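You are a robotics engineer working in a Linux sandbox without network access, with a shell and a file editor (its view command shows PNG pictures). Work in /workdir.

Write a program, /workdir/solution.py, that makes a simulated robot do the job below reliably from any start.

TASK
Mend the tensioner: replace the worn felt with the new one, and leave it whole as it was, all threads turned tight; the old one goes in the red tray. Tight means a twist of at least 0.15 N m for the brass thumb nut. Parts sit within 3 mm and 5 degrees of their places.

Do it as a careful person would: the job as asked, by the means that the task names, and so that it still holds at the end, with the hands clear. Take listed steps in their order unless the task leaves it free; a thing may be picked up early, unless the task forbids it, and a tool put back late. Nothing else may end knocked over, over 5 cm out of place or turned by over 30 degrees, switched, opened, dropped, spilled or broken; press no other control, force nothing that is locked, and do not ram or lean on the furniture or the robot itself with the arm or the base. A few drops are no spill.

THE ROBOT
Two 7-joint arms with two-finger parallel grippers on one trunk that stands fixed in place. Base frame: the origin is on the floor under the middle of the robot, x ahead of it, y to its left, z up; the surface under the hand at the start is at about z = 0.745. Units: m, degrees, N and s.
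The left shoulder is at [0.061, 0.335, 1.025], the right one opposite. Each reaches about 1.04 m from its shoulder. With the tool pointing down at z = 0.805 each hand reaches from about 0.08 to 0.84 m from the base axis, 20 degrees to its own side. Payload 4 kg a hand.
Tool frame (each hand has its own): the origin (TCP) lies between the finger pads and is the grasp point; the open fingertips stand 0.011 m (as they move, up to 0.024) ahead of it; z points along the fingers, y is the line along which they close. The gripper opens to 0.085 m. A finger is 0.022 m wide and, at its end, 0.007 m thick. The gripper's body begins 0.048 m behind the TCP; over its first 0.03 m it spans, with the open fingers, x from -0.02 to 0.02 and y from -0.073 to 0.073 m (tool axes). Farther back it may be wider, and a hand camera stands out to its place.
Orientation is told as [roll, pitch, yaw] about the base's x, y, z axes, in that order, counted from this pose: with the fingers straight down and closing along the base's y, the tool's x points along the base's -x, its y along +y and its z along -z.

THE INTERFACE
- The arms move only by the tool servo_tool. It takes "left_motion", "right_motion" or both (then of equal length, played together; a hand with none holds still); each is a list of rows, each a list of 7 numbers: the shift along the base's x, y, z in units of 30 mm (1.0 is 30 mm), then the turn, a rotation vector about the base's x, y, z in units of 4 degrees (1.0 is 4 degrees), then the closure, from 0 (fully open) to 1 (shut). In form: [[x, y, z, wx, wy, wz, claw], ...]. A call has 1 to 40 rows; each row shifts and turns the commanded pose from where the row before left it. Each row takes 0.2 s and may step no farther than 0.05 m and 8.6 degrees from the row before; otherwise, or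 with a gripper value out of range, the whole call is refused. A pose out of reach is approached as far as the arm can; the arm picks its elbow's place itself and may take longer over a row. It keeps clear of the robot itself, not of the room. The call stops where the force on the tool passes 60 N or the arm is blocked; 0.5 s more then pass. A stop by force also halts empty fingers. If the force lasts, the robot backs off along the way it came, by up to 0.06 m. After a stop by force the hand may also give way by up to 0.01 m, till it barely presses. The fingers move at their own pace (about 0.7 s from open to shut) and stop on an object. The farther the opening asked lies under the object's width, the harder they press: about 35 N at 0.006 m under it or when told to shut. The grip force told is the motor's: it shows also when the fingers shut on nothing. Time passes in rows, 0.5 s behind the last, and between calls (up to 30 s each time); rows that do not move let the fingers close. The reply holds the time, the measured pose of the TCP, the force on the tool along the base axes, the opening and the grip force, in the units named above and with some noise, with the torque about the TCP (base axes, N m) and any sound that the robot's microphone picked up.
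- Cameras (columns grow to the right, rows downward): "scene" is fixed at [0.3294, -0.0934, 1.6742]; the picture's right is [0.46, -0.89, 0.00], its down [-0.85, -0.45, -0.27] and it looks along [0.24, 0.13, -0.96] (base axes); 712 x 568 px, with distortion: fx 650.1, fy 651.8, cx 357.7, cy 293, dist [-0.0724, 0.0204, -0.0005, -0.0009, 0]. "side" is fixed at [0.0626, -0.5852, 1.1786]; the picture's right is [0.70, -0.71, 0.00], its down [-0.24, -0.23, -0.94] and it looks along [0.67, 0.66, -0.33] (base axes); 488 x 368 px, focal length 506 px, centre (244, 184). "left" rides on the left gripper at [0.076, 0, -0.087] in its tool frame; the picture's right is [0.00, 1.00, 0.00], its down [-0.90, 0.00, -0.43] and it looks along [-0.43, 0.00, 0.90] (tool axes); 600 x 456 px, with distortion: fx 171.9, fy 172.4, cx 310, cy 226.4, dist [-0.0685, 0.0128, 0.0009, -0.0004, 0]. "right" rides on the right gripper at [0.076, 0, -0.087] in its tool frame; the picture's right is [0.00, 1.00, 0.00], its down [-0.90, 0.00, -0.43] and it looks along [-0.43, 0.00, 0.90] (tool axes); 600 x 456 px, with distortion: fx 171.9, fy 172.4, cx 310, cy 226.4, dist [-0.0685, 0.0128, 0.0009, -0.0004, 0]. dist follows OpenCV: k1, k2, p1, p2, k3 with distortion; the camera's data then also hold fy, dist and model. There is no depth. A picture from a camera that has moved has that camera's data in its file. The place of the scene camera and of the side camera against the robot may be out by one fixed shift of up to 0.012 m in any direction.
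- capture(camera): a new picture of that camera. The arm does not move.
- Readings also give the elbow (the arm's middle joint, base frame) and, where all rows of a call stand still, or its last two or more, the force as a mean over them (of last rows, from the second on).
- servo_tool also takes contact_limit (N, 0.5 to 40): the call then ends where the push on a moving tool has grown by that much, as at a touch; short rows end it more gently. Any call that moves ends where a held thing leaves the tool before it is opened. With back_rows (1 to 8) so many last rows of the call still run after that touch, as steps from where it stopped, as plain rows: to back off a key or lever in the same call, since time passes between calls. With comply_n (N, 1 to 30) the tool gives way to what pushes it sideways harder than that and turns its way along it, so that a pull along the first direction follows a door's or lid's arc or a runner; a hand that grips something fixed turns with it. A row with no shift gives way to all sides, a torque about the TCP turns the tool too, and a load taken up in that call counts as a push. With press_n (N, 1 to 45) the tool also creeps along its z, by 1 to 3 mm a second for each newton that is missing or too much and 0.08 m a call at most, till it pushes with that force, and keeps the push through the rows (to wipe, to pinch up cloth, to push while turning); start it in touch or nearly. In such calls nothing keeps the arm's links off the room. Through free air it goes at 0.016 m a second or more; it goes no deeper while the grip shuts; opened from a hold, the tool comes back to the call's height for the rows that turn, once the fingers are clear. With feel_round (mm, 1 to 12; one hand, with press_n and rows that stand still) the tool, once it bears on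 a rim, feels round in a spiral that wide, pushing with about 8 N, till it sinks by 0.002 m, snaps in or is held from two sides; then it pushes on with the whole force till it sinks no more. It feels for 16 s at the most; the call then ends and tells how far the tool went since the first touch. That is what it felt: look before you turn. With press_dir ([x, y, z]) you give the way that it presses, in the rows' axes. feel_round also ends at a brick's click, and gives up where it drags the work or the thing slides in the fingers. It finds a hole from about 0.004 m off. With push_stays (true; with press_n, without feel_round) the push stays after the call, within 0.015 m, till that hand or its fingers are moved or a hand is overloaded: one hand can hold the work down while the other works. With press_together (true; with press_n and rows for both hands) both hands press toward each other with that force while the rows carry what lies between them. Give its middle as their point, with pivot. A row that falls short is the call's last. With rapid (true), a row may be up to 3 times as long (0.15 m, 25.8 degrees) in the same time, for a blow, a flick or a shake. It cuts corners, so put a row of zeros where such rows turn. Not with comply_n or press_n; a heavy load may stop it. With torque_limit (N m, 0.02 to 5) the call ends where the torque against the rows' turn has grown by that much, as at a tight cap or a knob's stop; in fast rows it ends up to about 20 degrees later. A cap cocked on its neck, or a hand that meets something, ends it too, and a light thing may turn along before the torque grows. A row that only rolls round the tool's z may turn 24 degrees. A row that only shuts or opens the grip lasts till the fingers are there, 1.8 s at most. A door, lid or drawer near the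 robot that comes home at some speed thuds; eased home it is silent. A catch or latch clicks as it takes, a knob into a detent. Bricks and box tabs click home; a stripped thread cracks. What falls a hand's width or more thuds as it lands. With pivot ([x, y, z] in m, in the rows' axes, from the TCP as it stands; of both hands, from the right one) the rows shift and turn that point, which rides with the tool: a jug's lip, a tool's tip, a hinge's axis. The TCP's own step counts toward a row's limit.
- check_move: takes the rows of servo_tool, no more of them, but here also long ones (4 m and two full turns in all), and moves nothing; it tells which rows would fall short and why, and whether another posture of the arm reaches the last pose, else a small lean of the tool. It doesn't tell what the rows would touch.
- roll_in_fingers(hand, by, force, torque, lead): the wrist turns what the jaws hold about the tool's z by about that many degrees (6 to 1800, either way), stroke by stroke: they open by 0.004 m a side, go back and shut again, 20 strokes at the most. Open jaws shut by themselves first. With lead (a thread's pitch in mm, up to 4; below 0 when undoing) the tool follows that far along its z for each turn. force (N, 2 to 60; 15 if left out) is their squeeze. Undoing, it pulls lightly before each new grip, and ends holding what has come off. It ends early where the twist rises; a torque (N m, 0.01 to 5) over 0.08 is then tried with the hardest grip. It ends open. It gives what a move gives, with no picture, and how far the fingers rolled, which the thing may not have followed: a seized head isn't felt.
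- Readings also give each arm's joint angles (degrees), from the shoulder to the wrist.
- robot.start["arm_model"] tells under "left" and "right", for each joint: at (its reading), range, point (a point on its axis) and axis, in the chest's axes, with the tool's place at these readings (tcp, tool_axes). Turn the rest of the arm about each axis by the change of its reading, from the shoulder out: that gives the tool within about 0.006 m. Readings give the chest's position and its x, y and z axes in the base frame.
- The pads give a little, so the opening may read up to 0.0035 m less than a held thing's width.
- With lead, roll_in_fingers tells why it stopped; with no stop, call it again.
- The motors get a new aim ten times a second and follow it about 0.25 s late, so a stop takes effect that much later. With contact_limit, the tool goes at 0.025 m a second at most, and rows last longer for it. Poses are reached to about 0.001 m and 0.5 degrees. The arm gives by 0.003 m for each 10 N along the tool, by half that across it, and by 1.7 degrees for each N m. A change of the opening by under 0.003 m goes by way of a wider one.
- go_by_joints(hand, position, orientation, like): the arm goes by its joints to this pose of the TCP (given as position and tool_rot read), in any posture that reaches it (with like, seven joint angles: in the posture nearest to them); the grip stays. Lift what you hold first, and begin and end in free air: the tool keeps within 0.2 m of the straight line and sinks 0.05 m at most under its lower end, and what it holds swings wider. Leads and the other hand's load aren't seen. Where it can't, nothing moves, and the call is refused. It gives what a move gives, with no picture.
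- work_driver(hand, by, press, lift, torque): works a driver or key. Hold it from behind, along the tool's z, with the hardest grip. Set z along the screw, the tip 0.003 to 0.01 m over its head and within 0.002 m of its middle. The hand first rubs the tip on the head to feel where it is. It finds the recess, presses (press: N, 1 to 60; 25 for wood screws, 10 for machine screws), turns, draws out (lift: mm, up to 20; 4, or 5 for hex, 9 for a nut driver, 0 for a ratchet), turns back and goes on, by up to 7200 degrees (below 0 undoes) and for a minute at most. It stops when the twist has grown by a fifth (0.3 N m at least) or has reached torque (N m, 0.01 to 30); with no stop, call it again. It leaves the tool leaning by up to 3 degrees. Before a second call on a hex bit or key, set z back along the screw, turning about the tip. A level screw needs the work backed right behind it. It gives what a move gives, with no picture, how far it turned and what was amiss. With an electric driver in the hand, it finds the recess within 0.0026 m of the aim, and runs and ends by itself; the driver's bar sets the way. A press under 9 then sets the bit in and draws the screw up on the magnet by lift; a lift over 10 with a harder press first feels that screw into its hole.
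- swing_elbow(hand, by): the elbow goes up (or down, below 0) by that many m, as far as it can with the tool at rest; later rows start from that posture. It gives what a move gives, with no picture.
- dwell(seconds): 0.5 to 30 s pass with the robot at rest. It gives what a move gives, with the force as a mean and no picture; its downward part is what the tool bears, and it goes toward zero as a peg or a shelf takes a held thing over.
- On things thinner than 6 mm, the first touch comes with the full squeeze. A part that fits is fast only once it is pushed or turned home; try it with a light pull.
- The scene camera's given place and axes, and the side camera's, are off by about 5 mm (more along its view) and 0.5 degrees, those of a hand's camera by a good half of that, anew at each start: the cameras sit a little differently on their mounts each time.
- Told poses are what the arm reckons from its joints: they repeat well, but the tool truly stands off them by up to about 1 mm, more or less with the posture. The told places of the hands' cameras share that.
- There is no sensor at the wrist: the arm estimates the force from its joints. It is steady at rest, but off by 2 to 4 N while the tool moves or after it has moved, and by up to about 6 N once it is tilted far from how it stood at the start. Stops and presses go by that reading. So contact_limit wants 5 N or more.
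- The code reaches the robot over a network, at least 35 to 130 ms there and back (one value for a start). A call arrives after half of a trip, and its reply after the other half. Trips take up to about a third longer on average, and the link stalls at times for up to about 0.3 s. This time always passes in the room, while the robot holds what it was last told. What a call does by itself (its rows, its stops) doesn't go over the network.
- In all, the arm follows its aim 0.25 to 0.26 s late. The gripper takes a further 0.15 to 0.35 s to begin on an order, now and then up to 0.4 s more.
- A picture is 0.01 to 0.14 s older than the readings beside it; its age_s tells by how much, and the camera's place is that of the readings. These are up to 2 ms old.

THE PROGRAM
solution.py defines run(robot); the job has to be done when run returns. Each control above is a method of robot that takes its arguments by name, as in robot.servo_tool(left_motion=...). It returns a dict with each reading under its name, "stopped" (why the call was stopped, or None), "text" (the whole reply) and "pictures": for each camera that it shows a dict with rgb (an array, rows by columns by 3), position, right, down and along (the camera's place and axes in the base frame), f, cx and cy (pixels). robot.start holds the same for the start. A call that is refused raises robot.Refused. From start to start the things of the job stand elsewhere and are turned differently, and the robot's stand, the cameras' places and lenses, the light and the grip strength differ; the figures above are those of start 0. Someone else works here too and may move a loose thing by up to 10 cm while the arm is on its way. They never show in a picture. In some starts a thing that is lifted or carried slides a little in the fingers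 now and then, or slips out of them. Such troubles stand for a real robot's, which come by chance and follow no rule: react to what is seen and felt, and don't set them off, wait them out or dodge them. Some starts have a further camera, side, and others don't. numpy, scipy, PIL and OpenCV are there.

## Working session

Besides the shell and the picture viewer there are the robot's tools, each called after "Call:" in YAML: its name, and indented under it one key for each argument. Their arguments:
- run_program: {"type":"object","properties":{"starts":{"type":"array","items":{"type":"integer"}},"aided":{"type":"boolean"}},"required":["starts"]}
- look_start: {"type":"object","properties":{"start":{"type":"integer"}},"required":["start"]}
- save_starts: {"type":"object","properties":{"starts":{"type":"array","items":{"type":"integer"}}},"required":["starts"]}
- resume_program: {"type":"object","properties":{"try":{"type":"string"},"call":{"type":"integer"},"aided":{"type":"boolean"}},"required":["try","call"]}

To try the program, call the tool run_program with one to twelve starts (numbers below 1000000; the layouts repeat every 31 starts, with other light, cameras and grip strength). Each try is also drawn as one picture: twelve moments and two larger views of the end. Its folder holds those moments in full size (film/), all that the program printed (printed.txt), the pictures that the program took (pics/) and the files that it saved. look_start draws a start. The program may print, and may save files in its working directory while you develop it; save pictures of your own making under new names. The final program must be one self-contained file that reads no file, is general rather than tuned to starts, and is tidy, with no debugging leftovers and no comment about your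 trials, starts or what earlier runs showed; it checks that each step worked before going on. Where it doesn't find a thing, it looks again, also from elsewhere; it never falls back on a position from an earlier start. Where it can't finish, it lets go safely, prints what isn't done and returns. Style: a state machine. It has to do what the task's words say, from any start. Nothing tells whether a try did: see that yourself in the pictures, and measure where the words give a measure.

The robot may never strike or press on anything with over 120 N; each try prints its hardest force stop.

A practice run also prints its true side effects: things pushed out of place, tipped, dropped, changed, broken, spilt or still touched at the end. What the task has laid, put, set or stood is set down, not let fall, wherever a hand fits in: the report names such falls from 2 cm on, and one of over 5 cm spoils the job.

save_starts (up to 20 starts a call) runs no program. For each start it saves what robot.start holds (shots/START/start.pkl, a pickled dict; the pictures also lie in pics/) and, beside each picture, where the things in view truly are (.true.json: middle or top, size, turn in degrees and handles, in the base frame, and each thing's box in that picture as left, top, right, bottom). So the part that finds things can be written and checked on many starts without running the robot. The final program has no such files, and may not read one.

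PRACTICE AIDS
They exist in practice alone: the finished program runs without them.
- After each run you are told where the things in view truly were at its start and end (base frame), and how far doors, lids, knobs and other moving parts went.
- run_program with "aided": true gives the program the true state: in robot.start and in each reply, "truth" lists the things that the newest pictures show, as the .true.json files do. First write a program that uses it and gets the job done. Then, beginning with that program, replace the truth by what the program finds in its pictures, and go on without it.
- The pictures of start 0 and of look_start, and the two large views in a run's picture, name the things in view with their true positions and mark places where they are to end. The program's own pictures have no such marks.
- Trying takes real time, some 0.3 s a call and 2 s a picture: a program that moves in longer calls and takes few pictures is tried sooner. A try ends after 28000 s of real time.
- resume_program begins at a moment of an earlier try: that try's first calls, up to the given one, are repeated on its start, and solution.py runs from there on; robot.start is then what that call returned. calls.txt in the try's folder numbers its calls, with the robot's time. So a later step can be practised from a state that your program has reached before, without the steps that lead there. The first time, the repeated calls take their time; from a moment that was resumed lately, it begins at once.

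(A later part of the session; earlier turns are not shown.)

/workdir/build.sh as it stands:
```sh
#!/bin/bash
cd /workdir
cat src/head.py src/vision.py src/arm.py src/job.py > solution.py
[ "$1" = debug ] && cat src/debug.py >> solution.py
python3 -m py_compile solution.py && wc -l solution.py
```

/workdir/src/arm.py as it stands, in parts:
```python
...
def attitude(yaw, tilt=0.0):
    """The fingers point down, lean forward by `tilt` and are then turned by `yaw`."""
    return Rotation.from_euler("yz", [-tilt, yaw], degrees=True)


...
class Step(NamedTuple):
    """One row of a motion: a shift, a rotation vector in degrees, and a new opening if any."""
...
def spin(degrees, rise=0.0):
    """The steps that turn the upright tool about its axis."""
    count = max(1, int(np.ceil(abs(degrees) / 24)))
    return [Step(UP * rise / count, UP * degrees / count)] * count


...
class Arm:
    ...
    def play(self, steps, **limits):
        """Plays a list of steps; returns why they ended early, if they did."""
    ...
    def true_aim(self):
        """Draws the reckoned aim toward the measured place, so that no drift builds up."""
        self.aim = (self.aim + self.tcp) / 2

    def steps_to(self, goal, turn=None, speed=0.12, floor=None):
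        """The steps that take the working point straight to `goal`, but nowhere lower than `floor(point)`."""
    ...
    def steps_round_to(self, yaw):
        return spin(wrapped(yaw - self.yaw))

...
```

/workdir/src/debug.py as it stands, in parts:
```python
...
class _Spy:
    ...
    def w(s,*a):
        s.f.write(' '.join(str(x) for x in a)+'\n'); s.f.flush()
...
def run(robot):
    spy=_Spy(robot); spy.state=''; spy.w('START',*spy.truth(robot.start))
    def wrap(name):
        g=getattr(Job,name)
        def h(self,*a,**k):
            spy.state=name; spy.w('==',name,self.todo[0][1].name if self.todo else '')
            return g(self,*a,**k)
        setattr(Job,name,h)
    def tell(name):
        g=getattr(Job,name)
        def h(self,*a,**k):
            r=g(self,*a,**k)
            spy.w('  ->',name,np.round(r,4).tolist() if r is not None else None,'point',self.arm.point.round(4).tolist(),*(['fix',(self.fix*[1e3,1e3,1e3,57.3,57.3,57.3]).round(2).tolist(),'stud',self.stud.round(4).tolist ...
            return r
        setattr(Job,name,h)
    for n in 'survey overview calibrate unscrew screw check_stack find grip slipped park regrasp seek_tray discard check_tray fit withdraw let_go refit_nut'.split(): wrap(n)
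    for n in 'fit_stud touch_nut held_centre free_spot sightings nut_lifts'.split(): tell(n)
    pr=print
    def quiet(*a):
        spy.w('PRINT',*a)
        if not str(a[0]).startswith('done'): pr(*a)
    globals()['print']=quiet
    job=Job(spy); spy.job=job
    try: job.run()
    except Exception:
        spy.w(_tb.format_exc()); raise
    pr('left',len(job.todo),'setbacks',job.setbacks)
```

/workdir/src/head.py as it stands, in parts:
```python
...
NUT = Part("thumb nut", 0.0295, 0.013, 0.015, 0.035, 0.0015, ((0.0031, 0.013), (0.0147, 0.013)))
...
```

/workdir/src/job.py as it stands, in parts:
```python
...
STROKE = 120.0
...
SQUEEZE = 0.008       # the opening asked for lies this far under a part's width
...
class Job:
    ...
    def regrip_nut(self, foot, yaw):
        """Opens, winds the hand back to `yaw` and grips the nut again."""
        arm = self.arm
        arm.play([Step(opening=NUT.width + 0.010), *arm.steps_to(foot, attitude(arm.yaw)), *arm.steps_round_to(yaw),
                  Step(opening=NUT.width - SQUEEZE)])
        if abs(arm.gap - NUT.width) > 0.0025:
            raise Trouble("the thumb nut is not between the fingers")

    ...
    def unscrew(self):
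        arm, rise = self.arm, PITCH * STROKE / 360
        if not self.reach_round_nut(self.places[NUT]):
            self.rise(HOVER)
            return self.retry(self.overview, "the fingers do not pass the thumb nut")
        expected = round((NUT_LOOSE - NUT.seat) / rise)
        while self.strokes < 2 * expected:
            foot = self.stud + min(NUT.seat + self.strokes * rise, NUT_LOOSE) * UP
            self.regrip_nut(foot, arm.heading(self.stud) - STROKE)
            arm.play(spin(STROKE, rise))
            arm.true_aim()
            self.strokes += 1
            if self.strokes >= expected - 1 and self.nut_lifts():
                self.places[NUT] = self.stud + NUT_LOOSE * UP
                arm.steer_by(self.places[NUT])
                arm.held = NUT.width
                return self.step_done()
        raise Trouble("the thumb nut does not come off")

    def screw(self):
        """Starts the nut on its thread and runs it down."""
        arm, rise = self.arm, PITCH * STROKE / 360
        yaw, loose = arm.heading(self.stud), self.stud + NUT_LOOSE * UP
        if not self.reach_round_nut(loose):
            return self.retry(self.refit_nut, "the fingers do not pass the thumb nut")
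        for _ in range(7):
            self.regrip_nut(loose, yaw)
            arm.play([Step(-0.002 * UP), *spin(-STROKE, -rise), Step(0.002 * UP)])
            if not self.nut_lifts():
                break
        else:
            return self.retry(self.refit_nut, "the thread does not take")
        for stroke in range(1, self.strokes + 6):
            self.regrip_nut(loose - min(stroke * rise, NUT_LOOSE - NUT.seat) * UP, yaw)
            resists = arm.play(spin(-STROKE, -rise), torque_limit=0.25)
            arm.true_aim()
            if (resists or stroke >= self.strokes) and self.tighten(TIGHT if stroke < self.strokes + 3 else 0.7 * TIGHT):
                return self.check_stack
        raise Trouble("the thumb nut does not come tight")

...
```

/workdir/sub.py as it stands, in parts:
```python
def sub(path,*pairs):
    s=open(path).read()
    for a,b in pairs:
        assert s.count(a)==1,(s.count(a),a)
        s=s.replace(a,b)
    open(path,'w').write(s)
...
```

Call:
run_program:
  starts: [0,1,6,14]
  aided: true

```text
start 0: the program crashed; ended at 160 s after 55 calls; force stops 0; side effects: tens nut is still touched; picture: runs/013_start0/film.png
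truly, at the start (base frame, m): new felt middle [0.614, 0.238, 0.766], turned -72.0 degrees; sprung pressure disc middle [0.67, 0.01, 0.772], turned -90.0 degrees; brass thumb nut middle [0.67, 0.01, 0.786], turned -90.0 degrees; worn felt middle [0.67, 0.01, 0.762], turned -90.0 degrees; scrap dish top [0.62, -0.22, 0.749], turned -90.0 degrees; coil turns tester middle [0.615, -0.442, 0.802], turned 0.0 degrees; felt holder middle [0.614, 0.238, 0.759], turned -72.0 degrees; tester power slider middle [0.565, -0.52, 0.783], slid to 0.0 (shut 0.0, open 0.018); red tray middle [0.62, -0.22, 0.755], turned -90.0 degrees; blue test button middle [0.639, -0.52, 0.776], slid to -0.0 (shut 0.0, open 0.003); tensioner leaflet middle [0.841, 0.012, 0.878], turned -87.0 degrees
truly, at the end (base frame, m): new felt middle [0.614, 0.238, 0.766], turned -72.0 degrees; sprung pressure disc middle [0.67, 0.01, 0.772], turned -90.0 degrees; brass thumb nut middle [0.67, 0.01, 0.792], turned 111.0 degrees; worn felt middle [0.67, 0.01, 0.762], turned -90.0 degrees; scrap dish top [0.62, -0.22, 0.749], turned -90.0 degrees; tensioner leaflet middle [0.841, 0.012, 0.878], turned -87.0 degrees; felt holder middle [0.614, 0.238, 0.759], turned -72.0 degrees; red tray middle [0.62, -0.22, 0.755], turned -90.0 degrees; tester power slider middle [0.565, -0.52, 0.783], slid to 0.0 (shut 0.0, open 0.018); coil turns tester middle [0.615, -0.442, 0.802], turned 0.0 degrees; blue test button middle [0.639, -0.52, 0.776], slid to -0.0 (shut 0.0, open 0.003)
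truly, parts that move: tester power slider slides from 0 (shut) to 18 (open) mm: 0 at the start, 0 to 0 on the way, 0 at the end; blue test button slides from 0 (shut) to 3 (open) mm: -0 at the start, -0 to -0 on the way, -0 at the end
Traceback (most recent call last):
numpy._core._exceptions._UFuncOutputCastingError: Cannot cast ufunc 'multiply' output from dtype('float64') to dtype('bool') with casting rule 'same_kind'

During handling of the above exception, another exception occurred:

Traceback (most recent call last):
  File "solution.py", line 1130, in run
    try: job.run()
         ~~~~~~~^^
  File "solution.py", line 540, in run
    state = state()
  File "solution.py", line 1113, in h
    return g(self,*a,**k)
  File "solution.py", line 709, in unscrew
    if self.strokes >= expected - 1 and self.nut_lifts():
                                        ~~~~~~~~~~~~~~^^
  File "solution.py", line 1119, in h
    spy.w('  ->',name,np.round(r,4).tolist() if r is not None else None,'point',self.arm.point.round(4).tolist(),*(['fix',(self.fix*[1e3,1e3,1e3,57.3,57.3,57.3]).round(2).tolist(),'stud',self.stud.round(4).tolist()] if name=='fit_stud' else []))
                      ~~~~~~~~^^^^^
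numpy._core._exceptions._UFuncOutputCastingError: Cannot cast ufunc 'multiply' output from dtype('float64') to dtype('bool') with casting rule 'same_kind'

start 1: the program crashed; ended at 173 s after 55 calls; force stops 0; side effects: tens nut is still touched; picture: runs/013_start1/film.png
truly, at the start (base frame, m): new felt middle [0.702, 0.292, 0.766], turned -104.0 degrees; sprung pressure disc middle [0.72, 0.06, 0.772], turned -90.0 degrees; brass thumb nut middle [0.72, 0.06, 0.786], turned -90.0 degrees; worn felt middle [0.72, 0.06, 0.762], turned -90.0 degrees; scrap dish top [0.67, -0.17, 0.749], turned -90.0 degrees; red tray middle [0.67, -0.17, 0.755], turned -90.0 degrees; coil turns tester middle [0.665, -0.393, 0.802], turned 0.0 degrees; tester power slider middle [0.615, -0.47, 0.783], slid to 0.0 (shut 0.0, open 0.018); felt holder middle [0.702, 0.292, 0.759], turned -104.0 degrees
truly, at the end (base frame, m): new felt middle [0.702, 0.292, 0.766], turned -104.0 degrees; sprung pressure disc middle [0.72, 0.06, 0.772], turned -90.0 degrees; brass thumb nut middle [0.72, 0.06, 0.791], turned 87.0 degrees; worn felt middle [0.72, 0.06, 0.762], turned -90.0 degrees; scrap dish top [0.67, -0.17, 0.749], turned -90.0 degrees; tensioner leaflet middle [0.905, 0.133, 0.878], turned -102.0 degrees; felt holder middle [0.702, 0.292, 0.759], turned -104.0 degrees; red tray middle [0.67, -0.17, 0.755], turned -90.0 degrees; tester power slider middle [0.615, -0.47, 0.783], slid to 0.0 (shut 0.0, open 0.018); coil turns tester middle [0.665, -0.393, 0.802], turned 0.0 degrees
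truly, parts that move: tester power slider slides from 0 (shut) to 18 (open) mm: 0 at the start, 0 to 0 on the way, 0 at the end
Traceback (most recent call last):
numpy._core._exceptions._UFuncOutputCastingError: Cannot cast ufunc 'multiply' output from dtype('float64') to dtype('bool') with casting rule 'same_kind'

During handling of the above exception, another exception occurred:

Traceback (most recent call last):
  File "solution.py", line 1130, in run
    try: job.run()
         ~~~~~~~^^
  File "solution.py", line 540, in run
    state = state()
  File "solution.py", line 1113, in h
    return g(self,*a,**k)
  File "solution.py", line 709, in unscrew
    if self.strokes >= expected - 1 and self.nut_lifts():
                                        ~~~~~~~~~~~~~~^^
  File "solution.py", line 1119, in h
    spy.w('  ->',name,np.round(r,4).tolist() if r is not None else None,'point',self.arm.point.round(4).tolist(),*(['fix',(self.fix*[1e3,1e3,1e3,57.3,57.3,57.3]).round(2).tolist(),'stud',self.stud.round(4).tolist()] if name=='fit_stud' else []))
                      ~~~~~~~~^^^^^
numpy._core._exceptions._UFuncOutputCastingError: Cannot cast ufunc 'multiply' output from dtype('float64') to dtype('bool') with casting rule 'same_kind'

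start 6: the program crashed; ended at 153 s after 55 calls; force stops 0; side effects: tens nut is still touched; picture: runs/013_start6/film.png
truly, at the start (base frame, m): new felt middle [0.784, -0.015, 0.766], turned -103.0 degrees; sprung pressure disc middle [0.693, -0.254, 0.772], turned -135.0 degrees; brass thumb nut middle [0.693, -0.254, 0.786], turned -135.0 degrees; worn felt middle [0.693, -0.254, 0.762], turned -135.0 degrees; scrap dish top [0.706, -0.106, 0.749], turned 120.0 degrees; coil turns tester middle [0.334, -0.536, 0.802], turned -45.0 degrees; tester power slider middle [0.244, -0.555, 0.783], slid to 0.0 (shut 0.0, open 0.018); red tray middle [0.706, -0.106, 0.755], turned 120.0 degrees; felt holder middle [0.784, -0.015, 0.759], turned -103.0 degrees; tensioner leaflet middle [0.872, -0.323, 0.878], turned -134.0 degrees
truly, at the end (base frame, m): new felt middle [0.784, -0.015, 0.766], turned -103.0 degrees; sprung pressure disc middle [0.693, -0.254, 0.772], turned -135.0 degrees; brass thumb nut middle [0.693, -0.254, 0.79], turned 147.0 degrees; worn felt middle [0.693, -0.254, 0.762], turned -135.0 degrees; scrap dish top [0.706, -0.106, 0.749], turned 120.0 degrees; red tray middle [0.706, -0.106, 0.755], turned 120.0 degrees; tensioner leaflet middle [0.872, -0.323, 0.878], turned -134.0 degrees; felt holder middle [0.784, -0.015, 0.759], turned -103.0 degrees; coil turns tester middle [0.334, -0.536, 0.802], turned -45.0 degrees
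truly, parts that move: tester power slider slides from 0 (shut) to 18 (open) mm: 0 at the start, 0 to 0 on the way, 0 at the end
Traceback (most recent call last):
numpy._core._exceptions._UFuncOutputCastingError: Cannot cast ufunc 'multiply' output from dtype('float64') to dtype('bool') with casting rule 'same_kind'

During handling of the above exception, another exception occurred:

Traceback (most recent call last):
  File "solution.py", line 1130, in run
    try: job.run()
         ~~~~~~~^^
  File "solution.py", line 540, in run
    state = state()
  File "solution.py", line 1113, in h
    return g(self,*a,**k)
  File "solution.py", line 709, in unscrew
    if self.strokes >= expected - 1 and self.nut_lifts():
                                        ~~~~~~~~~~~~~~^^
  File "solution.py", line 1119, in h
    spy.w('  ->',name,np.round(r,4).tolist() if r is not None else None,'point',self.arm.point.round(4).tolist(),*(['fix',(self.fix*[1e3,1e3,1e3,57.3,57.3,57.3]).round(2).tolist(),'stud',self.stud.round(4).tolist()] if name=='fit_stud' else []))
                      ~~~~~~~~^^^^^
numpy._core._exceptions._UFuncOutputCastingError: Cannot cast ufunc 'multiply' output from dtype('float64') to dtype('bool') with casting rule 'same_kind'

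start 14: the program crashed; ended at 156 s after 55 calls; force stops 0; side effects: tens nut is still touched; picture: runs/013_start14/film.png
truly, at the start (base frame, m): new felt middle [0.605, 0.216, 0.766], turned -81.0 degrees; sprung pressure disc middle [0.72, 0.06, 0.772], turned -90.0 degrees; brass thumb nut middle [0.72, 0.06, 0.786], turned -90.0 degrees; worn felt middle [0.72, 0.06, 0.762], turned -90.0 degrees; scrap dish top [0.622, 0.045, 0.749], turned -128.0 degrees; felt holder middle [0.605, 0.216, 0.759], turned -81.0 degrees; red tray middle [0.622, 0.045, 0.755], turned -128.0 degrees; coil turns tester middle [0.665, -0.393, 0.802], turned 0.0 degrees
truly, at the end (base frame, m): new felt middle [0.605, 0.216, 0.766], turned -81.0 degrees; sprung pressure disc middle [0.72, 0.06, 0.772], turned -90.0 degrees; brass thumb nut middle [0.72, 0.06, 0.792], turned 147.0 degrees; worn felt middle [0.72, 0.06, 0.762], turned -90.0 degrees; scrap dish top [0.622, 0.045, 0.749], turned -128.0 degrees; red tray middle [0.622, 0.045, 0.755], turned -128.0 degrees; tensioner leaflet middle [0.883, 0.089, 0.878], turned -85.0 degrees; felt holder middle [0.605, 0.216, 0.759], turned -81.0 degrees; tester power slider middle [0.615, -0.47, 0.783], slid to 0.0 (shut 0.0, open 0.018); coil turns tester middle [0.665, -0.393, 0.802], turned 0.0 degrees
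truly, parts that move: tester power slider slides from 0 (shut) to 18 (open) mm: 0 at the start, 0 to 0 on the way, 0 at the end
Traceback (most recent call last):
numpy._core._exceptions._UFuncOutputCastingError: Cannot cast ufunc 'multiply' output from dtype('float64') to dtype('bool') with casting rule 'same_kind'

During handling of the above exception, another exception occurred:

Traceback (most recent call last):
  File "solution.py", line 1130, in run
    try: job.run()
         ~~~~~~~^^
  File "solution.py", line 540, in run
    state = state()
  File "solution.py", line 1113, in h
    return g(self,*a,**k)
  File "solution.py", line 709, in unscrew
    if self.strokes >= expected - 1 and self.nut_lifts():
                                        ~~~~~~~~~~~~~~^^
  File "solution.py", line 1119, in h
    spy.w('  ->',name,np.round(r,4).tolist() if r is not None else None,'point',self.arm.point.round(4).tolist(),*(['fix',(self.fix*[1e3,1e3,1e3,57.3,57.3,57.3]).round(2).tolist(),'stud',self.stud.round(4).tolist()] if name=='fit_stud' else []))
                      ~~~~~~~~^^^^^
numpy._core._exceptions._UFuncOutputCastingError: Cannot cast ufunc 'multiply' output from dtype('float64') to dtype('bool') with casting rule 'same_kind'
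```

```bash
cd /workdir && sed -i 's/np.round(r,4).tolist() if r/np.round(np.array(r,float),4).tolist() if r/' src/debug.py && ./build.sh debug && ls runs/013_start6 && cut -c1-260 runs/013_start6/log.txt
```

```text
1133 solution.py
calls.txt
caps.pkl
film
film.png
log.txt
pics
printed.txt
solution.py
START new [0.784, -0.015, 0.766] t0 disc [0.693, -0.254, 0.772] t0 nut [0.693, -0.254, 0.786] t0 y-135 worn [0.693, -0.254, 0.762] t0 tray [0.706, -0.106, 0.755] t0 hold [0.784, -0.015, 0.759] t0
== survey thumb nut
1 2.0 servo 6  p [0.38, 0.2002, 1.1005] r [-0.1, 0.0, 0.2] F [-0.3, 0.4, -1.4] g 0.0851 0.0 el 0.35 q7 153.1 
== overview thumb nut
2 17.4 go_by 0  p [0.6204, -0.2695, 0.9298] r [-0.2, 0.2, -18.3] F [-0.5, 0.0, -1.4] g 0.0851 0.0 el -0.37 q7 142.4 
3 18.4 servo 2  p [0.6204, -0.2697, 0.9301] r [-0.2, 0.2, -18.3] F [-0.5, 0.5, -1.3] g 0.0851 0.2 el -0.37 q7 142.4 
4 CAP right
  -> fit_stud 0.0016 point [0.6204, -0.2697, 0.9301] fix [-0.01, 0.15, -0.01, 0.01, 0.0, -0.0] stud [0.6882, -0.2549, 0.745]
== calibrate thumb nut
5 20.2 servo 6  p [0.6887, -0.2546, 0.8304] r [0.2, 0.0, -17.8] F [-0.4, -0.4, -0.4] g 0.0505 0.0 el -0.36 q7 143.1 
6 21.4 servo 3  p [0.6885, -0.2548, 0.8308] r [0.2, 0.0, -17.8] F [-0.1, 0.2, -0.1] g 0.0505 0.2 el -0.36 q7 143.1 
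7 CAP right
  -> fit_stud 0.1794 point [0.6885, -0.2547, 0.807] fix [0.05, 0.2, -0.63, 0.35, -0.12, -0.1] stud [0.6908, -0.2548, 0.745]
8 23.2 servo 5  p [0.6882, -0.2543, 0.8306] r [0.2, -0.2, -77.7] F [-0.7, 0.2, -1.2] g 0.0505 0.1 el -0.25 q7 104.3 
9 CAP right
  -> fit_stud 0.1653 point [0.6883, -0.2544, 0.8068] fix [1.29, 2.04, -0.47, 0.37, -0.1, -0.09] stud [0.6933, -0.2543, 0.745]
10 25.0 servo 5  p [0.6882, -0.2542, 0.831] r [0.2, -0.4, -137.8] F [0.4, -0.8, 0.1] g 0.0502 0.1 el -0.15 q7 61.6 
11 CAP right
  -> fit_stud 0.1626 point [0.6881, -0.2544, 0.8072] fix [1.19, 1.95, -0.59, 0.37, -0.11, -0.09] stud [0.6932, -0.2543, 0.745]
12 26.4 servo 1  p [0.6883, -0.2543, 0.8311] r [0.2, -0.4, -137.7] F [0.3, -0.5, -0.1] g 0.0152 0.1 el -0.15 q7 61.7 
13 27.4 servo 2  p [0.6932, -0.2541, 0.8257] r [0.2, -0.4, -137.7] F [-0.8, -0.4, -0.8] g 0.0152 0.0 el -0.16 q7 61.1 
14 29.6 servo 9 {'contact_limit': 6} p [0.6933, -0.2545, 0.8177] r [0.1, -0.4, -137.7] F [-1.1, 0.6, 0.2] g 0.0152 0.2 el -0.16 q7 61.3 ["stopped in row 8 (right hand): the force on the tool changed by as much as was asked; the commanded pose now lies on the r
15 31.0 servo 5 {'contact_limit': 6} p [0.6933, -0.2545, 0.8177] r [0.1, -0.4, -137.7] F [-1.0, -0.1, 0.7] g 0.0152 0.2 el -0.16 q7 61.3 ["stopped in row 4 (right hand): the force on the tool changed by as much as was asked; the commanded pose now lies on the 
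16 31.9 servo 2  p [0.6934, -0.2547, 0.8268] r [0.2, -0.4, -137.7] F [-0.4, 0.9, -1.5] g 0.0152 0.0 el -0.16 q7 60.9 
  -> touch_nut 0.7935 point [0.6933, -0.2549, 0.8026]
  -> fit_stud 0.1593 point [0.6933, -0.2549, 0.8026] fix [1.15, 2.24, -0.73, 0.37, -0.12, -0.08] stud [0.6932, -0.2543, 0.7455]
== unscrew thumb nut
17 33.1 servo 1  p [0.6935, -0.2547, 0.8268] r [0.2, -0.4, -137.7] F [-0.3, 0.9, -1.5] g 0.0399 0.1 el -0.16 q7 60.9 
18 34.1 servo 2  p [0.6937, -0.254, 0.8269] r [0.0, 0.1, -137.8] F [-0.1, 0.4, -0.8] g 0.0403 0.1 el -0.16 q7 61.2 
19 35.8 servo 6 {'contact_limit': 6} p [0.6924, -0.2547, 0.8056] r [0.0, 0.1, -137.8] F [0.0, 0.5, 0.4] g 0.0399 0.0 el -0.16 q7 61.9 
20 38.5 servo 4  p [0.6938, -0.2543, 0.8063] r [0.1, 0.2, -137.8] F [2.8, -1.4, 0.2] g 0.03 32.2 el -0.16 q7 61.8 
21 40.6 servo 5  p [0.6927, -0.2544, 0.8064] r [-0.1, 0.1, -17.7] F [-2.1, -0.5, -0.9] g 0.03 32.0 el -0.36 q7 142.6  nut [0.693, -0.254, 0.787] t0 y-15
22 45.0 servo 8  p [0.6936, -0.2541, 0.8065] r [0.0, 0.3, -138.0] F [2.4, 0.2, -0.4] g 0.03 32.6 el -0.16 q7 61.8 
23 47.1 servo 5  p [0.6927, -0.2546, 0.8067] r [-0.2, 0.1, -17.5] F [-1.4, -1.4, -0.2] g 0.03 32.0 el -0.36 q7 142.9  nut [0.693, -0.254, 0.787] t0 y106
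24 51.6 servo 8  p [0.6938, -0.2538, 0.8064] r [0.1, 0.4, -137.8] F [2.1, -0.2, -0.9] g 0.03 31.5 el -0.16 q7 62.1  nut [0.693, -0.254, 0.787] t0 y105
25 53.6 servo 5  p [0.6924, -0.2544, 0.8069] r [0.0, 0.5, -17.6] F [-3.7, -0.2, -0.4] g 0.03 32.4 el -0.36 q7 143.2  nut [0.693, -0.254, 0.787] t0 y-134
26 58.3 servo 9  p [0.6941, -0.254, 0.8071] r [0.1, 0.4, -138.1] F [-0.9, 0.5, 0.2] g 0.03 32.1 el -0.16 q7 61.8 
27 60.4 servo 5  p [0.6921, -0.2543, 0.8073] r [-0.1, 0.4, -17.6] F [-4.9, 1.8, -0.5] g 0.03 32.7 el -0.36 q7 142.8  nut [0.693, -0.254, 0.788] t0 y-13
28 65.2 servo 8  p [0.6945, -0.2532, 0.808] r [0.2, 0.0, -138.1] F [-0.7, -0.4, 3.5] g 0.03 32.0 el -0.16 q7 61.0 
29 67.2 servo 5  p [0.6916, -0.2543, 0.8083] r [-0.1, 0.4, -17.6] F [-5.1, 1.0, 1.6] g 0.0297 32.3 el -0.36 q7 142.9  nut [0.693, -0.254, 0.788] t0 y108
30 72.2 servo 8  p [0.6948, -0.2532, 0.8075] r [0.0, -0.1, -137.9] F [-0.6, 0.2, 0.1] g 0.0297 32.4 el -0.16 q7 61.3 
31 74.3 servo 5  p [0.6915, -0.254, 0.8076] r [-0.3, 0.7, -17.6] F [-7.8, -1.1, 1.4] g 0.0297 32.0 el -0.36 q7 143.0  nut [0.693, -0.254, 0.788] t0 y-131
32 79.2 servo 9  p [0.6949, -0.2532, 0.8079] r [0.0, 0.0, -137.9] F [-3.8, 0.1, 1.1] g 0.0297 31.9 el -0.16 q7 61.3 
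33 81.3 servo 5  p [0.6919, -0.254, 0.8083] r [-0.4, 0.7, -18.1] F [-9.8, -0.7, 1.1] g 0.0297 32.7 el -0.36 q7 142.6  nut [0.693, -0.254, 0.789] t0 y-9
34 86.3 servo 8  p [0.6954, -0.253, 0.8089] r [-0.1, 0.3, -138.1] F [-2.9, 2.1, -0.1] g 0.029 33.0 el -0.16 q7 61.3  nut [0.693, -0.254, 0.789] t0 y-5
35 88.4 servo 5  p [0.691, -0.2537, 0.8094] r [-0.4, 0.8, -17.8] F [-11.6, 0.0, 2.3] g 0.029 32.3 el -0.36 q7 142.7  nut [0.693, -0.254, 0.789] t0 y116
36 93.2 servo 8  p [0.6961, -0.2524, 0.8089] r [-0.2, 0.3, -138.1] F [-3.6, 1.9, 0.3] g 0.029 32.1 el -0.16 q7 61.0 
37 95.3 servo 5  p [0.6902, -0.2535, 0.8091] r [-0.5, 1.1, -17.8] F [-14.3, 0.5, 4.7] g 0.0287 32.2 el -0.36 q7 142.4  nut [0.693, -0.254, 0.789] t0 y-124
38 100.2 servo 9  p [0.6977, -0.2508, 0.8095] r [-0.2, 0.3, -137.9] F [-4.1, 3.7, 1.7] g 0.0287 32.3 el -0.16 q7 60.6  nut [0.693, -0.254, 0.789] t0 y-153
39 102.3 servo 5  p [0.69, -0.2536, 0.8091] r [-0.3, 1.6, -18.0] F [-18.8, 0.2, 4.7] g 0.0287 32.3 el -0.36 q7 142.6  nut [0.693, -0.254, 0.79] t0 y-33
40 107.3 servo 8  p [0.6988, -0.2499, 0.8103] r [-0.3, 0.2, -137.8] F [-4.5, 4.7, 1.7] g 0.0287 32.4 el -0.16 q7 60.4  nut [0.693, -0.254, 0.789] t0 y-123
41 109.4 servo 5  p [0.6923, -0.2544, 0.8091] r [0.2, 1.5, -17.9] F [-17.1, -0.5, 3.5] g 0.0287 32.7 el -0.36 q7 143.2  nut [0.693, -0.254, 0.79] t0 y-3
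42 114.3 servo 8  p [0.6984, -0.25, 0.8104] r [-0.4, 0.3, -137.9] F [-4.6, 4.8, -0.4] g 0.0287 31.8 el -0.16 q7 60.4  nut [0.693, -0.254, 0.79] t0 y-93
43 116.4 servo 5  p [0.6913, -0.2539, 0.8096] r [-0.3, 1.8, -18.0] F [-18.8, 0.3, 4.3] g 0.0287 32.7 el -0.36 q7 142.9  nut [0.693, -0.254, 0.79] t0 y27
44 121.4 servo 9  p [0.699, -0.2496, 0.812] r [-0.5, 0.0, -137.7] F [-8.4, 4.4, 2.1] g 0.0287 32.2 el -0.16 q7 60.1  nut [0.693, -0.254, 0.79] t0 y-63
45 123.4 servo 5  p [0.6904, -0.2535, 0.811] r [-0.5, 1.5, -17.8] F [-18.8, 2.4, 4.6] g 0.0287 31.5 el -0.36 q7 142.8  nut [0.693, -0.254, 0.79] t0 y56
46 128.4 servo 8  p [0.7004, -0.2488, 0.8127] r [-0.7, 0.3, -137.9] F [-9.8, 5.2, 2.6] g 0.029 32.6 el -0.17 q7 59.8  nut [0.693, -0.254, 0.79] t0 y-34
47 130.5 servo 5  p [0.6934, -0.2544, 0.8104] r [-0.7, 1.9, -18.3] F [-17.6, -1.3, 3.2] g 0.0287 32.3 el -0.36 q7 142.9  nut [0.693, -0.254, 0.79] t0 y87
48 135.5 servo 8  p [0.6999, -0.249, 0.8127] r [-0.6, 0.2, -138.1] F [-10.1, 5.1, 2.6] g 0.029 32.2 el -0.16 q7 59.7  nut [0.693, -0.254, 0.79] t0 y-34
49 137.6 servo 5  p [0.6948, -0.2551, 0.8106] r [-0.1, 1.7, -18.3] F [-18.7, -1.7, 3.2] g 0.0287 32.8 el -0.36 q7 143.1  nut [0.693, -0.254, 0.79] t0 y87
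50 142.6 servo 9  p [0.6999, -0.2491, 0.8129] r [-0.6, 0.1, -138.0] F [-8.8, 5.9, 1.3] g 0.0287 32.0 el -0.16 q7 59.7  nut [0.693, -0.254, 0.79] t0 y-3
51 144.6 servo 5  p [0.6925, -0.2542, 0.8114] r [-0.9, 1.5, -17.9] F [-19.2, -1.3, 4.7] g 0.0287 32.6 el -0.35 q7 143.0  nut [0.693, -0.254, 0.79] t0 y118
52 149.6 servo 8  p [0.7002, -0.2492, 0.8134] r [-0.7, 0.4, -138.0] F [-7.6, 6.6, 1.1] g 0.029 32.4 el -0.16 q7 60.0  nut [0.693, -0.254, 0.79] t0 y26
53 151.7 servo 5  p [0.6943, -0.2552, 0.8115] r [-0.2, 1.5, -18.0] F [-16.4, -0.7, 1.5] g 0.0287 32.1 el -0.36 q7 143.4  nut [0.693, -0.254, 0.79] t0 y147
54 152.7 servo 2  p [0.6944, -0.2552, 0.8115] r [-0.2, 1.4, -17.9] F [-14.7, 0.5, -2.6] g 0.0287 32.5 el -0.36 q7 143.4 
55 153.4 servo 1  p [0.6944, -0.2552, 0.8115] r [-0.2, 1.4, -17.9] F [-17.3, -0.1, 3.5] g 0.0287 32.3 el -0.36 q7 143.4 
Traceback (most recent call last):
numpy._core._exceptions._UFuncOutputCastingError: Cannot cast ufunc 'multiply' output from dtype('float64') to dtype('bool') with casting rule 'same_kind'

During handling of the above exception, another exception occurred:

Traceback (most recent call last):
  File "solution.py", line 1130, in run
    try: job.run()
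         ~~~~~~~^^
  File "solution.py", line 540, in run
    state = state()
  File "solution.py", line 1113, in h
    return g(self,*a,**k)
  File "solution.py", line 709, in unscrew
    if self.strokes >= expected - 1 and self.nut_lifts():
                                        ~~~~~~~~~~~~~~^^
  File "solution.py", line 1119, in h
    spy.w('  ->',name,np.round(r,4).tolist() if r is not None else None,'point',self.arm.point.round(4).tolist(),*(['fix',(self.fix*[1e3,1e3,1e3,57.3,57.3,57.3]).round(2).tolist(),'stud',self.stud.round(4).tolist()] if name=='fit_stud' else []))
                      ~~~~~~~~^^^^^
numpy._core._exceptions._UFuncOutputCastingError: Cannot cast ufunc 'multiply' output from dtype('float64') to dtype('bool') with casting rule 'same_kind'
```

```bash
cd /workdir && for s in 0 1 14; do echo; grep -E "fit_stud|touch_nut" runs/013_start$s/log.txt | cut -c1-200; done; sed -n '30,100p' runs/013_start1/log.txt | cut -c1-220
```

```text
  -> fit_stud 0.0006 point [0.5996, 0.0438, 0.9301] fix [-0.06, 0.05, 0.0, 0.0, 0.0, -0.0] stud [0.6721, 0.0133, 0.745]
  -> fit_stud 0.1463 point [0.6721, 0.0139, 0.8074] fix [0.17, -0.42, 1.3, 0.27, 0.18, -0.13] stud [0.6719, 0.012, 0.745]
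  -> fit_stud 0.1547 point [0.6721, 0.0137, 0.8068] fix [-2.78, -0.59, 1.09, 0.28, 0.21, -0.13] stud [0.6694, 0.0102, 0.745]
  -> fit_stud 0.3048 point [0.6719, 0.0136, 0.8064] fix [-2.36, -0.52, 1.18, 0.31, 0.23, -0.15] stud [0.6699, 0.0102, 0.745]
  -> touch_nut 0.7932 point [0.6699, 0.0106, 0.8029]
  -> fit_stud 0.3047 point [0.6699, 0.0106, 0.8029] fix [-2.36, -0.5, 1.18, 0.31, 0.23, -0.15] stud [0.6699, 0.0102, 0.7452]
    spy.w('  ->',name,np.round(r,4).tolist() if r is not None else None,'point',self.arm.point.round(4).tolist(),*(['fix',(self.fix*[1e3,1e3,1e3,57.3,57.3,57.3]).round(2).tolist(),'stud',self.stud.rou

  -> fit_stud 0.0021 point [0.635, 0.0808, 0.9304] fix [-0.19, -0.04, 0.04, -0.0, 0.01, -0.0] stud [0.7235, 0.0596, 0.745]
  -> fit_stud 0.057 point [0.7236, 0.0594, 0.8065] fix [-0.12, -0.05, -0.01, -0.12, -0.02, 0.05] stud [0.7231, 0.0603, 0.745]
  -> fit_stud 0.0385 point [0.7236, 0.0594, 0.8067] fix [-2.39, -1.75, -0.32, -0.11, -0.02, 0.03] stud [0.7201, 0.0602, 0.745]
  -> fit_stud 0.1349 point [0.7235, 0.0595, 0.8067] fix [-2.39, -1.58, -0.21, -0.11, -0.01, 0.04] stud [0.7201, 0.06, 0.745]
  -> touch_nut 0.7929 point [0.7202, 0.0604, 0.8032]
  -> fit_stud 0.1355 point [0.7202, 0.0604, 0.8032] fix [-2.37, -1.67, -0.14, -0.11, 0.0, 0.03] stud [0.7201, 0.06, 0.7449]
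    spy.w('  ->',name,np.round(r,4).tolist() if r is not None else None,'point',self.arm.point.round(4).tolist(),*(['fix',(self.fix*[1e3,1e3,1e3,57.3,57.3,57.3]).round(2).tolist(),'stud',self.stud.rou

  -> fit_stud 0.0005 point [0.6437, 0.0964, 0.93] fix [0.02, -0.05, 0.0, -0.0, -0.0, 0.0] stud [0.7191, 0.0613, 0.745]
  -> fit_stud 0.1256 point [0.7189, 0.0611, 0.8073] fix [-0.08, 0.76, -1.57, 0.28, -0.2, -0.02] stud [0.7224, 0.0598, 0.745]
  -> fit_stud 0.1477 point [0.7194, 0.0616, 0.8075] fix [-2.09, -1.32, -1.74, 0.28, -0.22, -0.02] stud [0.7192, 0.0603, 0.745]
  -> fit_stud 0.1441 point [0.7198, 0.0615, 0.8071] fix [-2.14, -1.28, -1.72, 0.27, -0.22, -0.02] stud [0.7192, 0.0602, 0.745]
  -> touch_nut 0.7926 point [0.7191, 0.0599, 0.8034]
  -> fit_stud 0.1441 point [0.7191, 0.0599, 0.8034] fix [-2.12, -1.44, -1.66, 0.27, -0.21, -0.02] stud [0.7192, 0.0602, 0.7446]
    spy.w('  ->',name,np.round(r,4).tolist() if r is not None else None,'point',self.arm.point.round(4).tolist(),*(['fix',(self.fix*[1e3,1e3,1e3,57.3,57.3,57.3]).round(2).tolist(),'stud',self.stud.rou
19 39.9 servo 6 {'contact_limit': 6} p [0.72, 0.0603, 0.805] r [0.1, 0.1, -167.4] F [1.4, -1.3, 0.2] g 0.0403 0.1 el 0.2 q7 -38.2 
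20 42.3 servo 4  p [0.7201, 0.0599, 0.8055] r [0.1, 0.1, -167.4] F [1.4, -0.1, -0.1] g 0.0293 31.5 el 0.2 q7 -38.3 
21 44.9 servo 5  p [0.7198, 0.0601, 0.8061] r [0.1, -0.1, -47.5] F [-0.1, 1.1, 0.9] g 0.0293 31.5 el 0.12 q7 -142.7  nut [0.72, 0.06, 0.787] t0 y30
22 50.0 servo 8  p [0.7207, 0.0602, 0.8052] r [0.0, 0.3, -167.4] F [1.3, 0.2, 1.7] g 0.0293 31.4 el 0.2 q7 -38.9 
23 52.4 servo 5  p [0.7196, 0.0606, 0.8055] r [0.0, 0.0, -47.3] F [-2.3, 1.4, 1.0] g 0.0293 31.7 el 0.12 q7 -143.0  nut [0.72, 0.06, 0.787] t0 y149
24 57.3 servo 8  p [0.7205, 0.0602, 0.8056] r [0.2, 0.2, -167.7] F [2.1, 1.5, -1.4] g 0.0293 30.4 el 0.21 q7 -38.5 
25 59.8 servo 5  p [0.7194, 0.0605, 0.8061] r [0.0, 0.1, -47.4] F [-4.6, 1.8, 1.6] g 0.0293 31.5 el 0.12 q7 -143.1  nut [0.72, 0.06, 0.787] t0 y-91
26 64.6 servo 8  p [0.7204, 0.06, 0.8064] r [-0.2, 0.1, -167.7] F [-0.8, 3.1, -0.3] g 0.0293 30.7 el 0.2 q7 -38.6 
27 67.1 servo 5  p [0.72, 0.0603, 0.8068] r [-0.1, 0.3, -47.5] F [-3.7, 3.1, 0.6] g 0.0293 31.6 el 0.12 q7 -143.7  nut [0.72, 0.06, 0.788] t0 y29
28 72.4 servo 8  p [0.7207, 0.0602, 0.8065] r [0.0, 0.1, -167.7] F [0.2, 1.7, -1.1] g 0.0293 31.1 el 0.2 q7 -38.3  nut [0.72, 0.06, 0.788] t0 y28
29 74.8 servo 5  p [0.7198, 0.0603, 0.8067] r [0.0, 0.3, -47.7] F [-1.2, 2.4, -1.8] g 0.0293 31.3 el 0.12 q7 -143.3  nut [0.72, 0.06, 0.788] t0 y148
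30 80.2 servo 8  p [0.7213, 0.0604, 0.8073] r [-0.1, 0.1, -167.8] F [0.6, 1.6, 0.2] g 0.0293 31.7 el 0.2 q7 -38.3 
31 82.7 servo 5  p [0.7193, 0.0608, 0.8079] r [-0.1, 0.5, -47.6] F [-5.0, 4.4, 2.6] g 0.0293 31.3 el 0.13 q7 -143.9  nut [0.72, 0.06, 0.788] t0 y-92
32 88.4 servo 8  p [0.7214, 0.0601, 0.8086] r [0.2, -0.1, -167.6] F [0.8, 2.7, 0.0] g 0.0293 31.1 el 0.2 q7 -38.5 
33 90.9 servo 5  p [0.7193, 0.0609, 0.8092] r [-0.1, 0.5, -47.8] F [-7.2, 3.3, 2.5] g 0.0288 31.5 el 0.13 q7 -143.9  nut [0.72, 0.06, 0.789] t0 y28
34 96.3 servo 8  p [0.7211, 0.0602, 0.8072] r [-0.1, 0.0, -167.7] F [-3.2, 3.4, 1.5] g 0.0288 31.1 el 0.2 q7 -38.5 
35 98.8 servo 5  p [0.7196, 0.0607, 0.8076] r [-0.1, 0.5, -47.8] F [-7.3, 3.2, 0.4] g 0.0288 30.9 el 0.13 q7 -144.0  nut [0.72, 0.06, 0.789] t0 y148
36 104.1 servo 8  p [0.7216, 0.0602, 0.8079] r [-0.1, 0.1, -167.7] F [0.0, 1.9, 0.1] g 0.0288 31.5 el 0.2 q7 -38.5 
37 106.6 servo 5  p [0.719, 0.0611, 0.8084] r [-0.1, 0.6, -47.6] F [-7.8, 5.6, 1.9] g 0.0288 31.4 el 0.13 q7 -144.2  nut [0.72, 0.06, 0.789] t0 y-92
38 112.0 servo 8  p [0.7222, 0.0603, 0.8089] r [-0.3, 0.1, -167.7] F [-1.0, 1.6, 1.0] g 0.0288 30.8 el 0.2 q7 -38.3  nut [0.72, 0.06, 0.789] t0 y-93
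39 114.5 servo 5  p [0.7189, 0.0614, 0.8093] r [-0.2, 0.8, -47.8] F [-9.2, 7.3, 1.9] g 0.0288 30.9 el 0.13 q7 -144.4  nut [0.72, 0.06, 0.79] t0 y27
40 120.0 servo 8  p [0.7232, 0.0604, 0.8089] r [-0.4, 0.0, -167.7] F [-0.4, 2.7, 2.1] g 0.0288 31.0 el 0.2 q7 -38.2 
41 122.5 servo 5  p [0.7181, 0.0624, 0.8094] r [-0.4, 0.9, -47.6] F [-10.2, 8.8, 3.7] g 0.0288 31.3 el 0.13 q7 -144.5  nut [0.72, 0.06, 0.79] t0 y147
42 127.8 servo 8  p [0.7245, 0.0609, 0.8095] r [-0.3, 0.0, -167.5] F [-0.7, 4.2, 2.4] g 0.03 31.4 el 0.2 q7 -38.0  nut [0.72, 0.06, 0.79] t0 y104
43 130.4 servo 5  p [0.7197, 0.0605, 0.81] r [-0.2, 0.9, -47.4] F [-9.2, 6.4, 1.5] g 0.0288 29.3 el 0.13 q7 -145.6  nut [0.72, 0.06, 0.79] t0 y-123
44 135.8 servo 8  p [0.7246, 0.0608, 0.8087] r [-0.4, -0.1, -167.4] F [0.7, 5.2, 1.4] g 0.0295 31.3 el 0.2 q7 -38.3  nut [0.72, 0.06, 0.79] t0 y-175
45 138.3 servo 5  p [0.7184, 0.0616, 0.8091] r [-0.3, 1.4, -47.4] F [-15.0, 9.2, 3.9] g 0.0288 29.9 el 0.14 q7 -146.1  nut [0.72, 0.06, 0.79] t0 y-62
46 143.9 servo 8  p [0.7244, 0.0607, 0.8105] r [-0.5, 0.1, -167.6] F [-4.1, 7.2, 2.6] g 0.0288 31.2 el 0.2 q7 -38.0  nut [0.72, 0.06, 0.79] t0 y-123
47 146.7 servo 5  p [0.7193, 0.0606, 0.81] r [-0.3, 1.4, -47.5] F [-15.3, 10.9, 3.5] g 0.0288 31.1 el 0.14 q7 -146.5  nut [0.72, 0.06, 0.791] t0 y-3
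48 152.0 servo 8  p [0.725, 0.0608, 0.8106] r [-0.6, 0.0, -167.3] F [-3.6, 10.0, 2.3] g 0.0288 31.2 el 0.2 q7 -38.3  nut [0.72, 0.06, 0.79] t0 y-93
49 154.8 servo 5  p [0.7199, 0.0604, 0.81] r [-0.4, 1.6, -47.4] F [-15.3, 10.1, 5.3] g 0.0288 31.3 el 0.14 q7 -147.5  nut [0.72, 0.06, 0.791] t0 y28
50 160.1 servo 8  p [0.7253, 0.061, 0.8111] r [-0.5, 0.1, -167.3] F [-3.2, 9.2, 1.7] g 0.0293 30.8 el 0.2 q7 -38.3  nut [0.72, 0.06, 0.79] t0 y-64
51 162.8 servo 5  p [0.7198, 0.0604, 0.8105] r [-0.2, 1.5, -47.7] F [-15.6, 11.4, 3.3] g 0.0288 32.0 el 0.14 q7 -146.9  nut [0.72, 0.06, 0.791] t0 y57
52 168.3 servo 8  p [0.7253, 0.0609, 0.8112] r [-0.6, -0.2, -167.4] F [-6.1, 9.4, 2.1] g 0.0293 31.2 el 0.2 q7 -37.7  nut [0.72, 0.06, 0.791] t0 y-34
53 170.9 servo 5  p [0.7197, 0.0604, 0.8107] r [-0.2, 1.5, -47.5] F [-15.4, 11.9, 3.0] g 0.0288 31.7 el 0.14 q7 -147.1  nut [0.72, 0.06, 0.791] t0 y87
54 172.0 servo 2  p [0.7198, 0.0603, 0.8107] r [-0.2, 1.5, -47.4] F [-12.9, 10.6, -2.8] g 0.0288 31.7 el 0.14 q7 -147.2 
55 172.8 servo 1  p [0.7198, 0.0603, 0.8107] r [-0.1, 1.5, -47.4] F [-13.7, 11.4, 2.8] g 0.0288 31.0 el 0.14 q7 -147.1 
Traceback (most recent call last):
numpy._core._exceptions._UFuncOutputCastingError: Cannot cast ufunc 'multiply' output from dtype('float64') to dtype('bool') with casting rule 'same_kind'

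During handling of the above exception, another exception occurred:

Traceback (most recent call last):
  File "solution.py", line 1130, in run
    try: job.run()
         ~~~~~~~^^
  File "solution.py", line 540, in run
    state = state()
  File "solution.py", line 1113, in h
    return g(self,*a,**k)
  File "solution.py", line 709, in unscrew
    if self.strokes >= expected - 1 and self.nut_lifts():
                                        ~~~~~~~~~~~~~~^^
  File "solution.py", line 1119, in h
    spy.w('  ->',name,np.round(r,4).tolist() if r is not None else None,'point',self.arm.point.round(4).tolist(),*(['fix',(self.fix*[1e3,1e3,1e3,57.3,57.3,57.3]).round(2).tolist(),'stud',self.stud.round(4).tolist()] if n
                      ~~~~~~~~^^^^^
numpy._core._exceptions._UFuncOutputCastingError: Cannot cast ufunc 'multiply' output from dtype('float64') to dtype('bool') with casting rule 'same_kind'
```

```bash
cd /workdir && cat sub.py && python3 - <<'E'
from sub import *
sub('src/job.py',
('''        arm.play([Step(opening=NUT.width + 0.010), *arm.steps_to(foot, attitude(arm.yaw)), *arm.steps_round_to(yaw),
                  Step(opening=NUT.width - SQUEEZE)])
''','''        arm.play([Step(opening=NUT.width + 0.010), *arm.steps_round_to(yaw), Step()])
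        arm.true_aim()
        arm.play([*arm.steps_to(foot, attitude(yaw)), Step(opening=NUT.width - SQUEEZE)])
'''),
('''            arm.play(spin(STROKE, rise))
            arm.true_aim()
''','''            arm.play(spin(STROKE, rise))
'''),
('''            resists = arm.play(spin(-STROKE, -rise), torque_limit=0.25)
            arm.true_aim()
''','''            resists = arm.play(spin(-STROKE, -rise), torque_limit=0.25)
'''))
sub('src/debug.py',("        spy.w(_tb.format_exc()); raise\n","        spy.w(_tb.format_exc()); pr('CRASH',_tb.format_exc()[-300:])\n"))
E
./build.sh debug
```

```text
def sub(path,*pairs):
    s=open(path).read()
    for a,b in pairs:
        assert s.count(a)==1,(s.count(a),a)
        s=s.replace(a,b)
    open(path,'w').write(s)
def between(path,a,b,new):
    s=open(path).read(); assert s.count(a)==1,(s.count(a),a); i=s.index(a); j=s.index(b,i+len(a))
    open(path,'w').write(s[:i]+new+s[j:])
1132 solution.py
```

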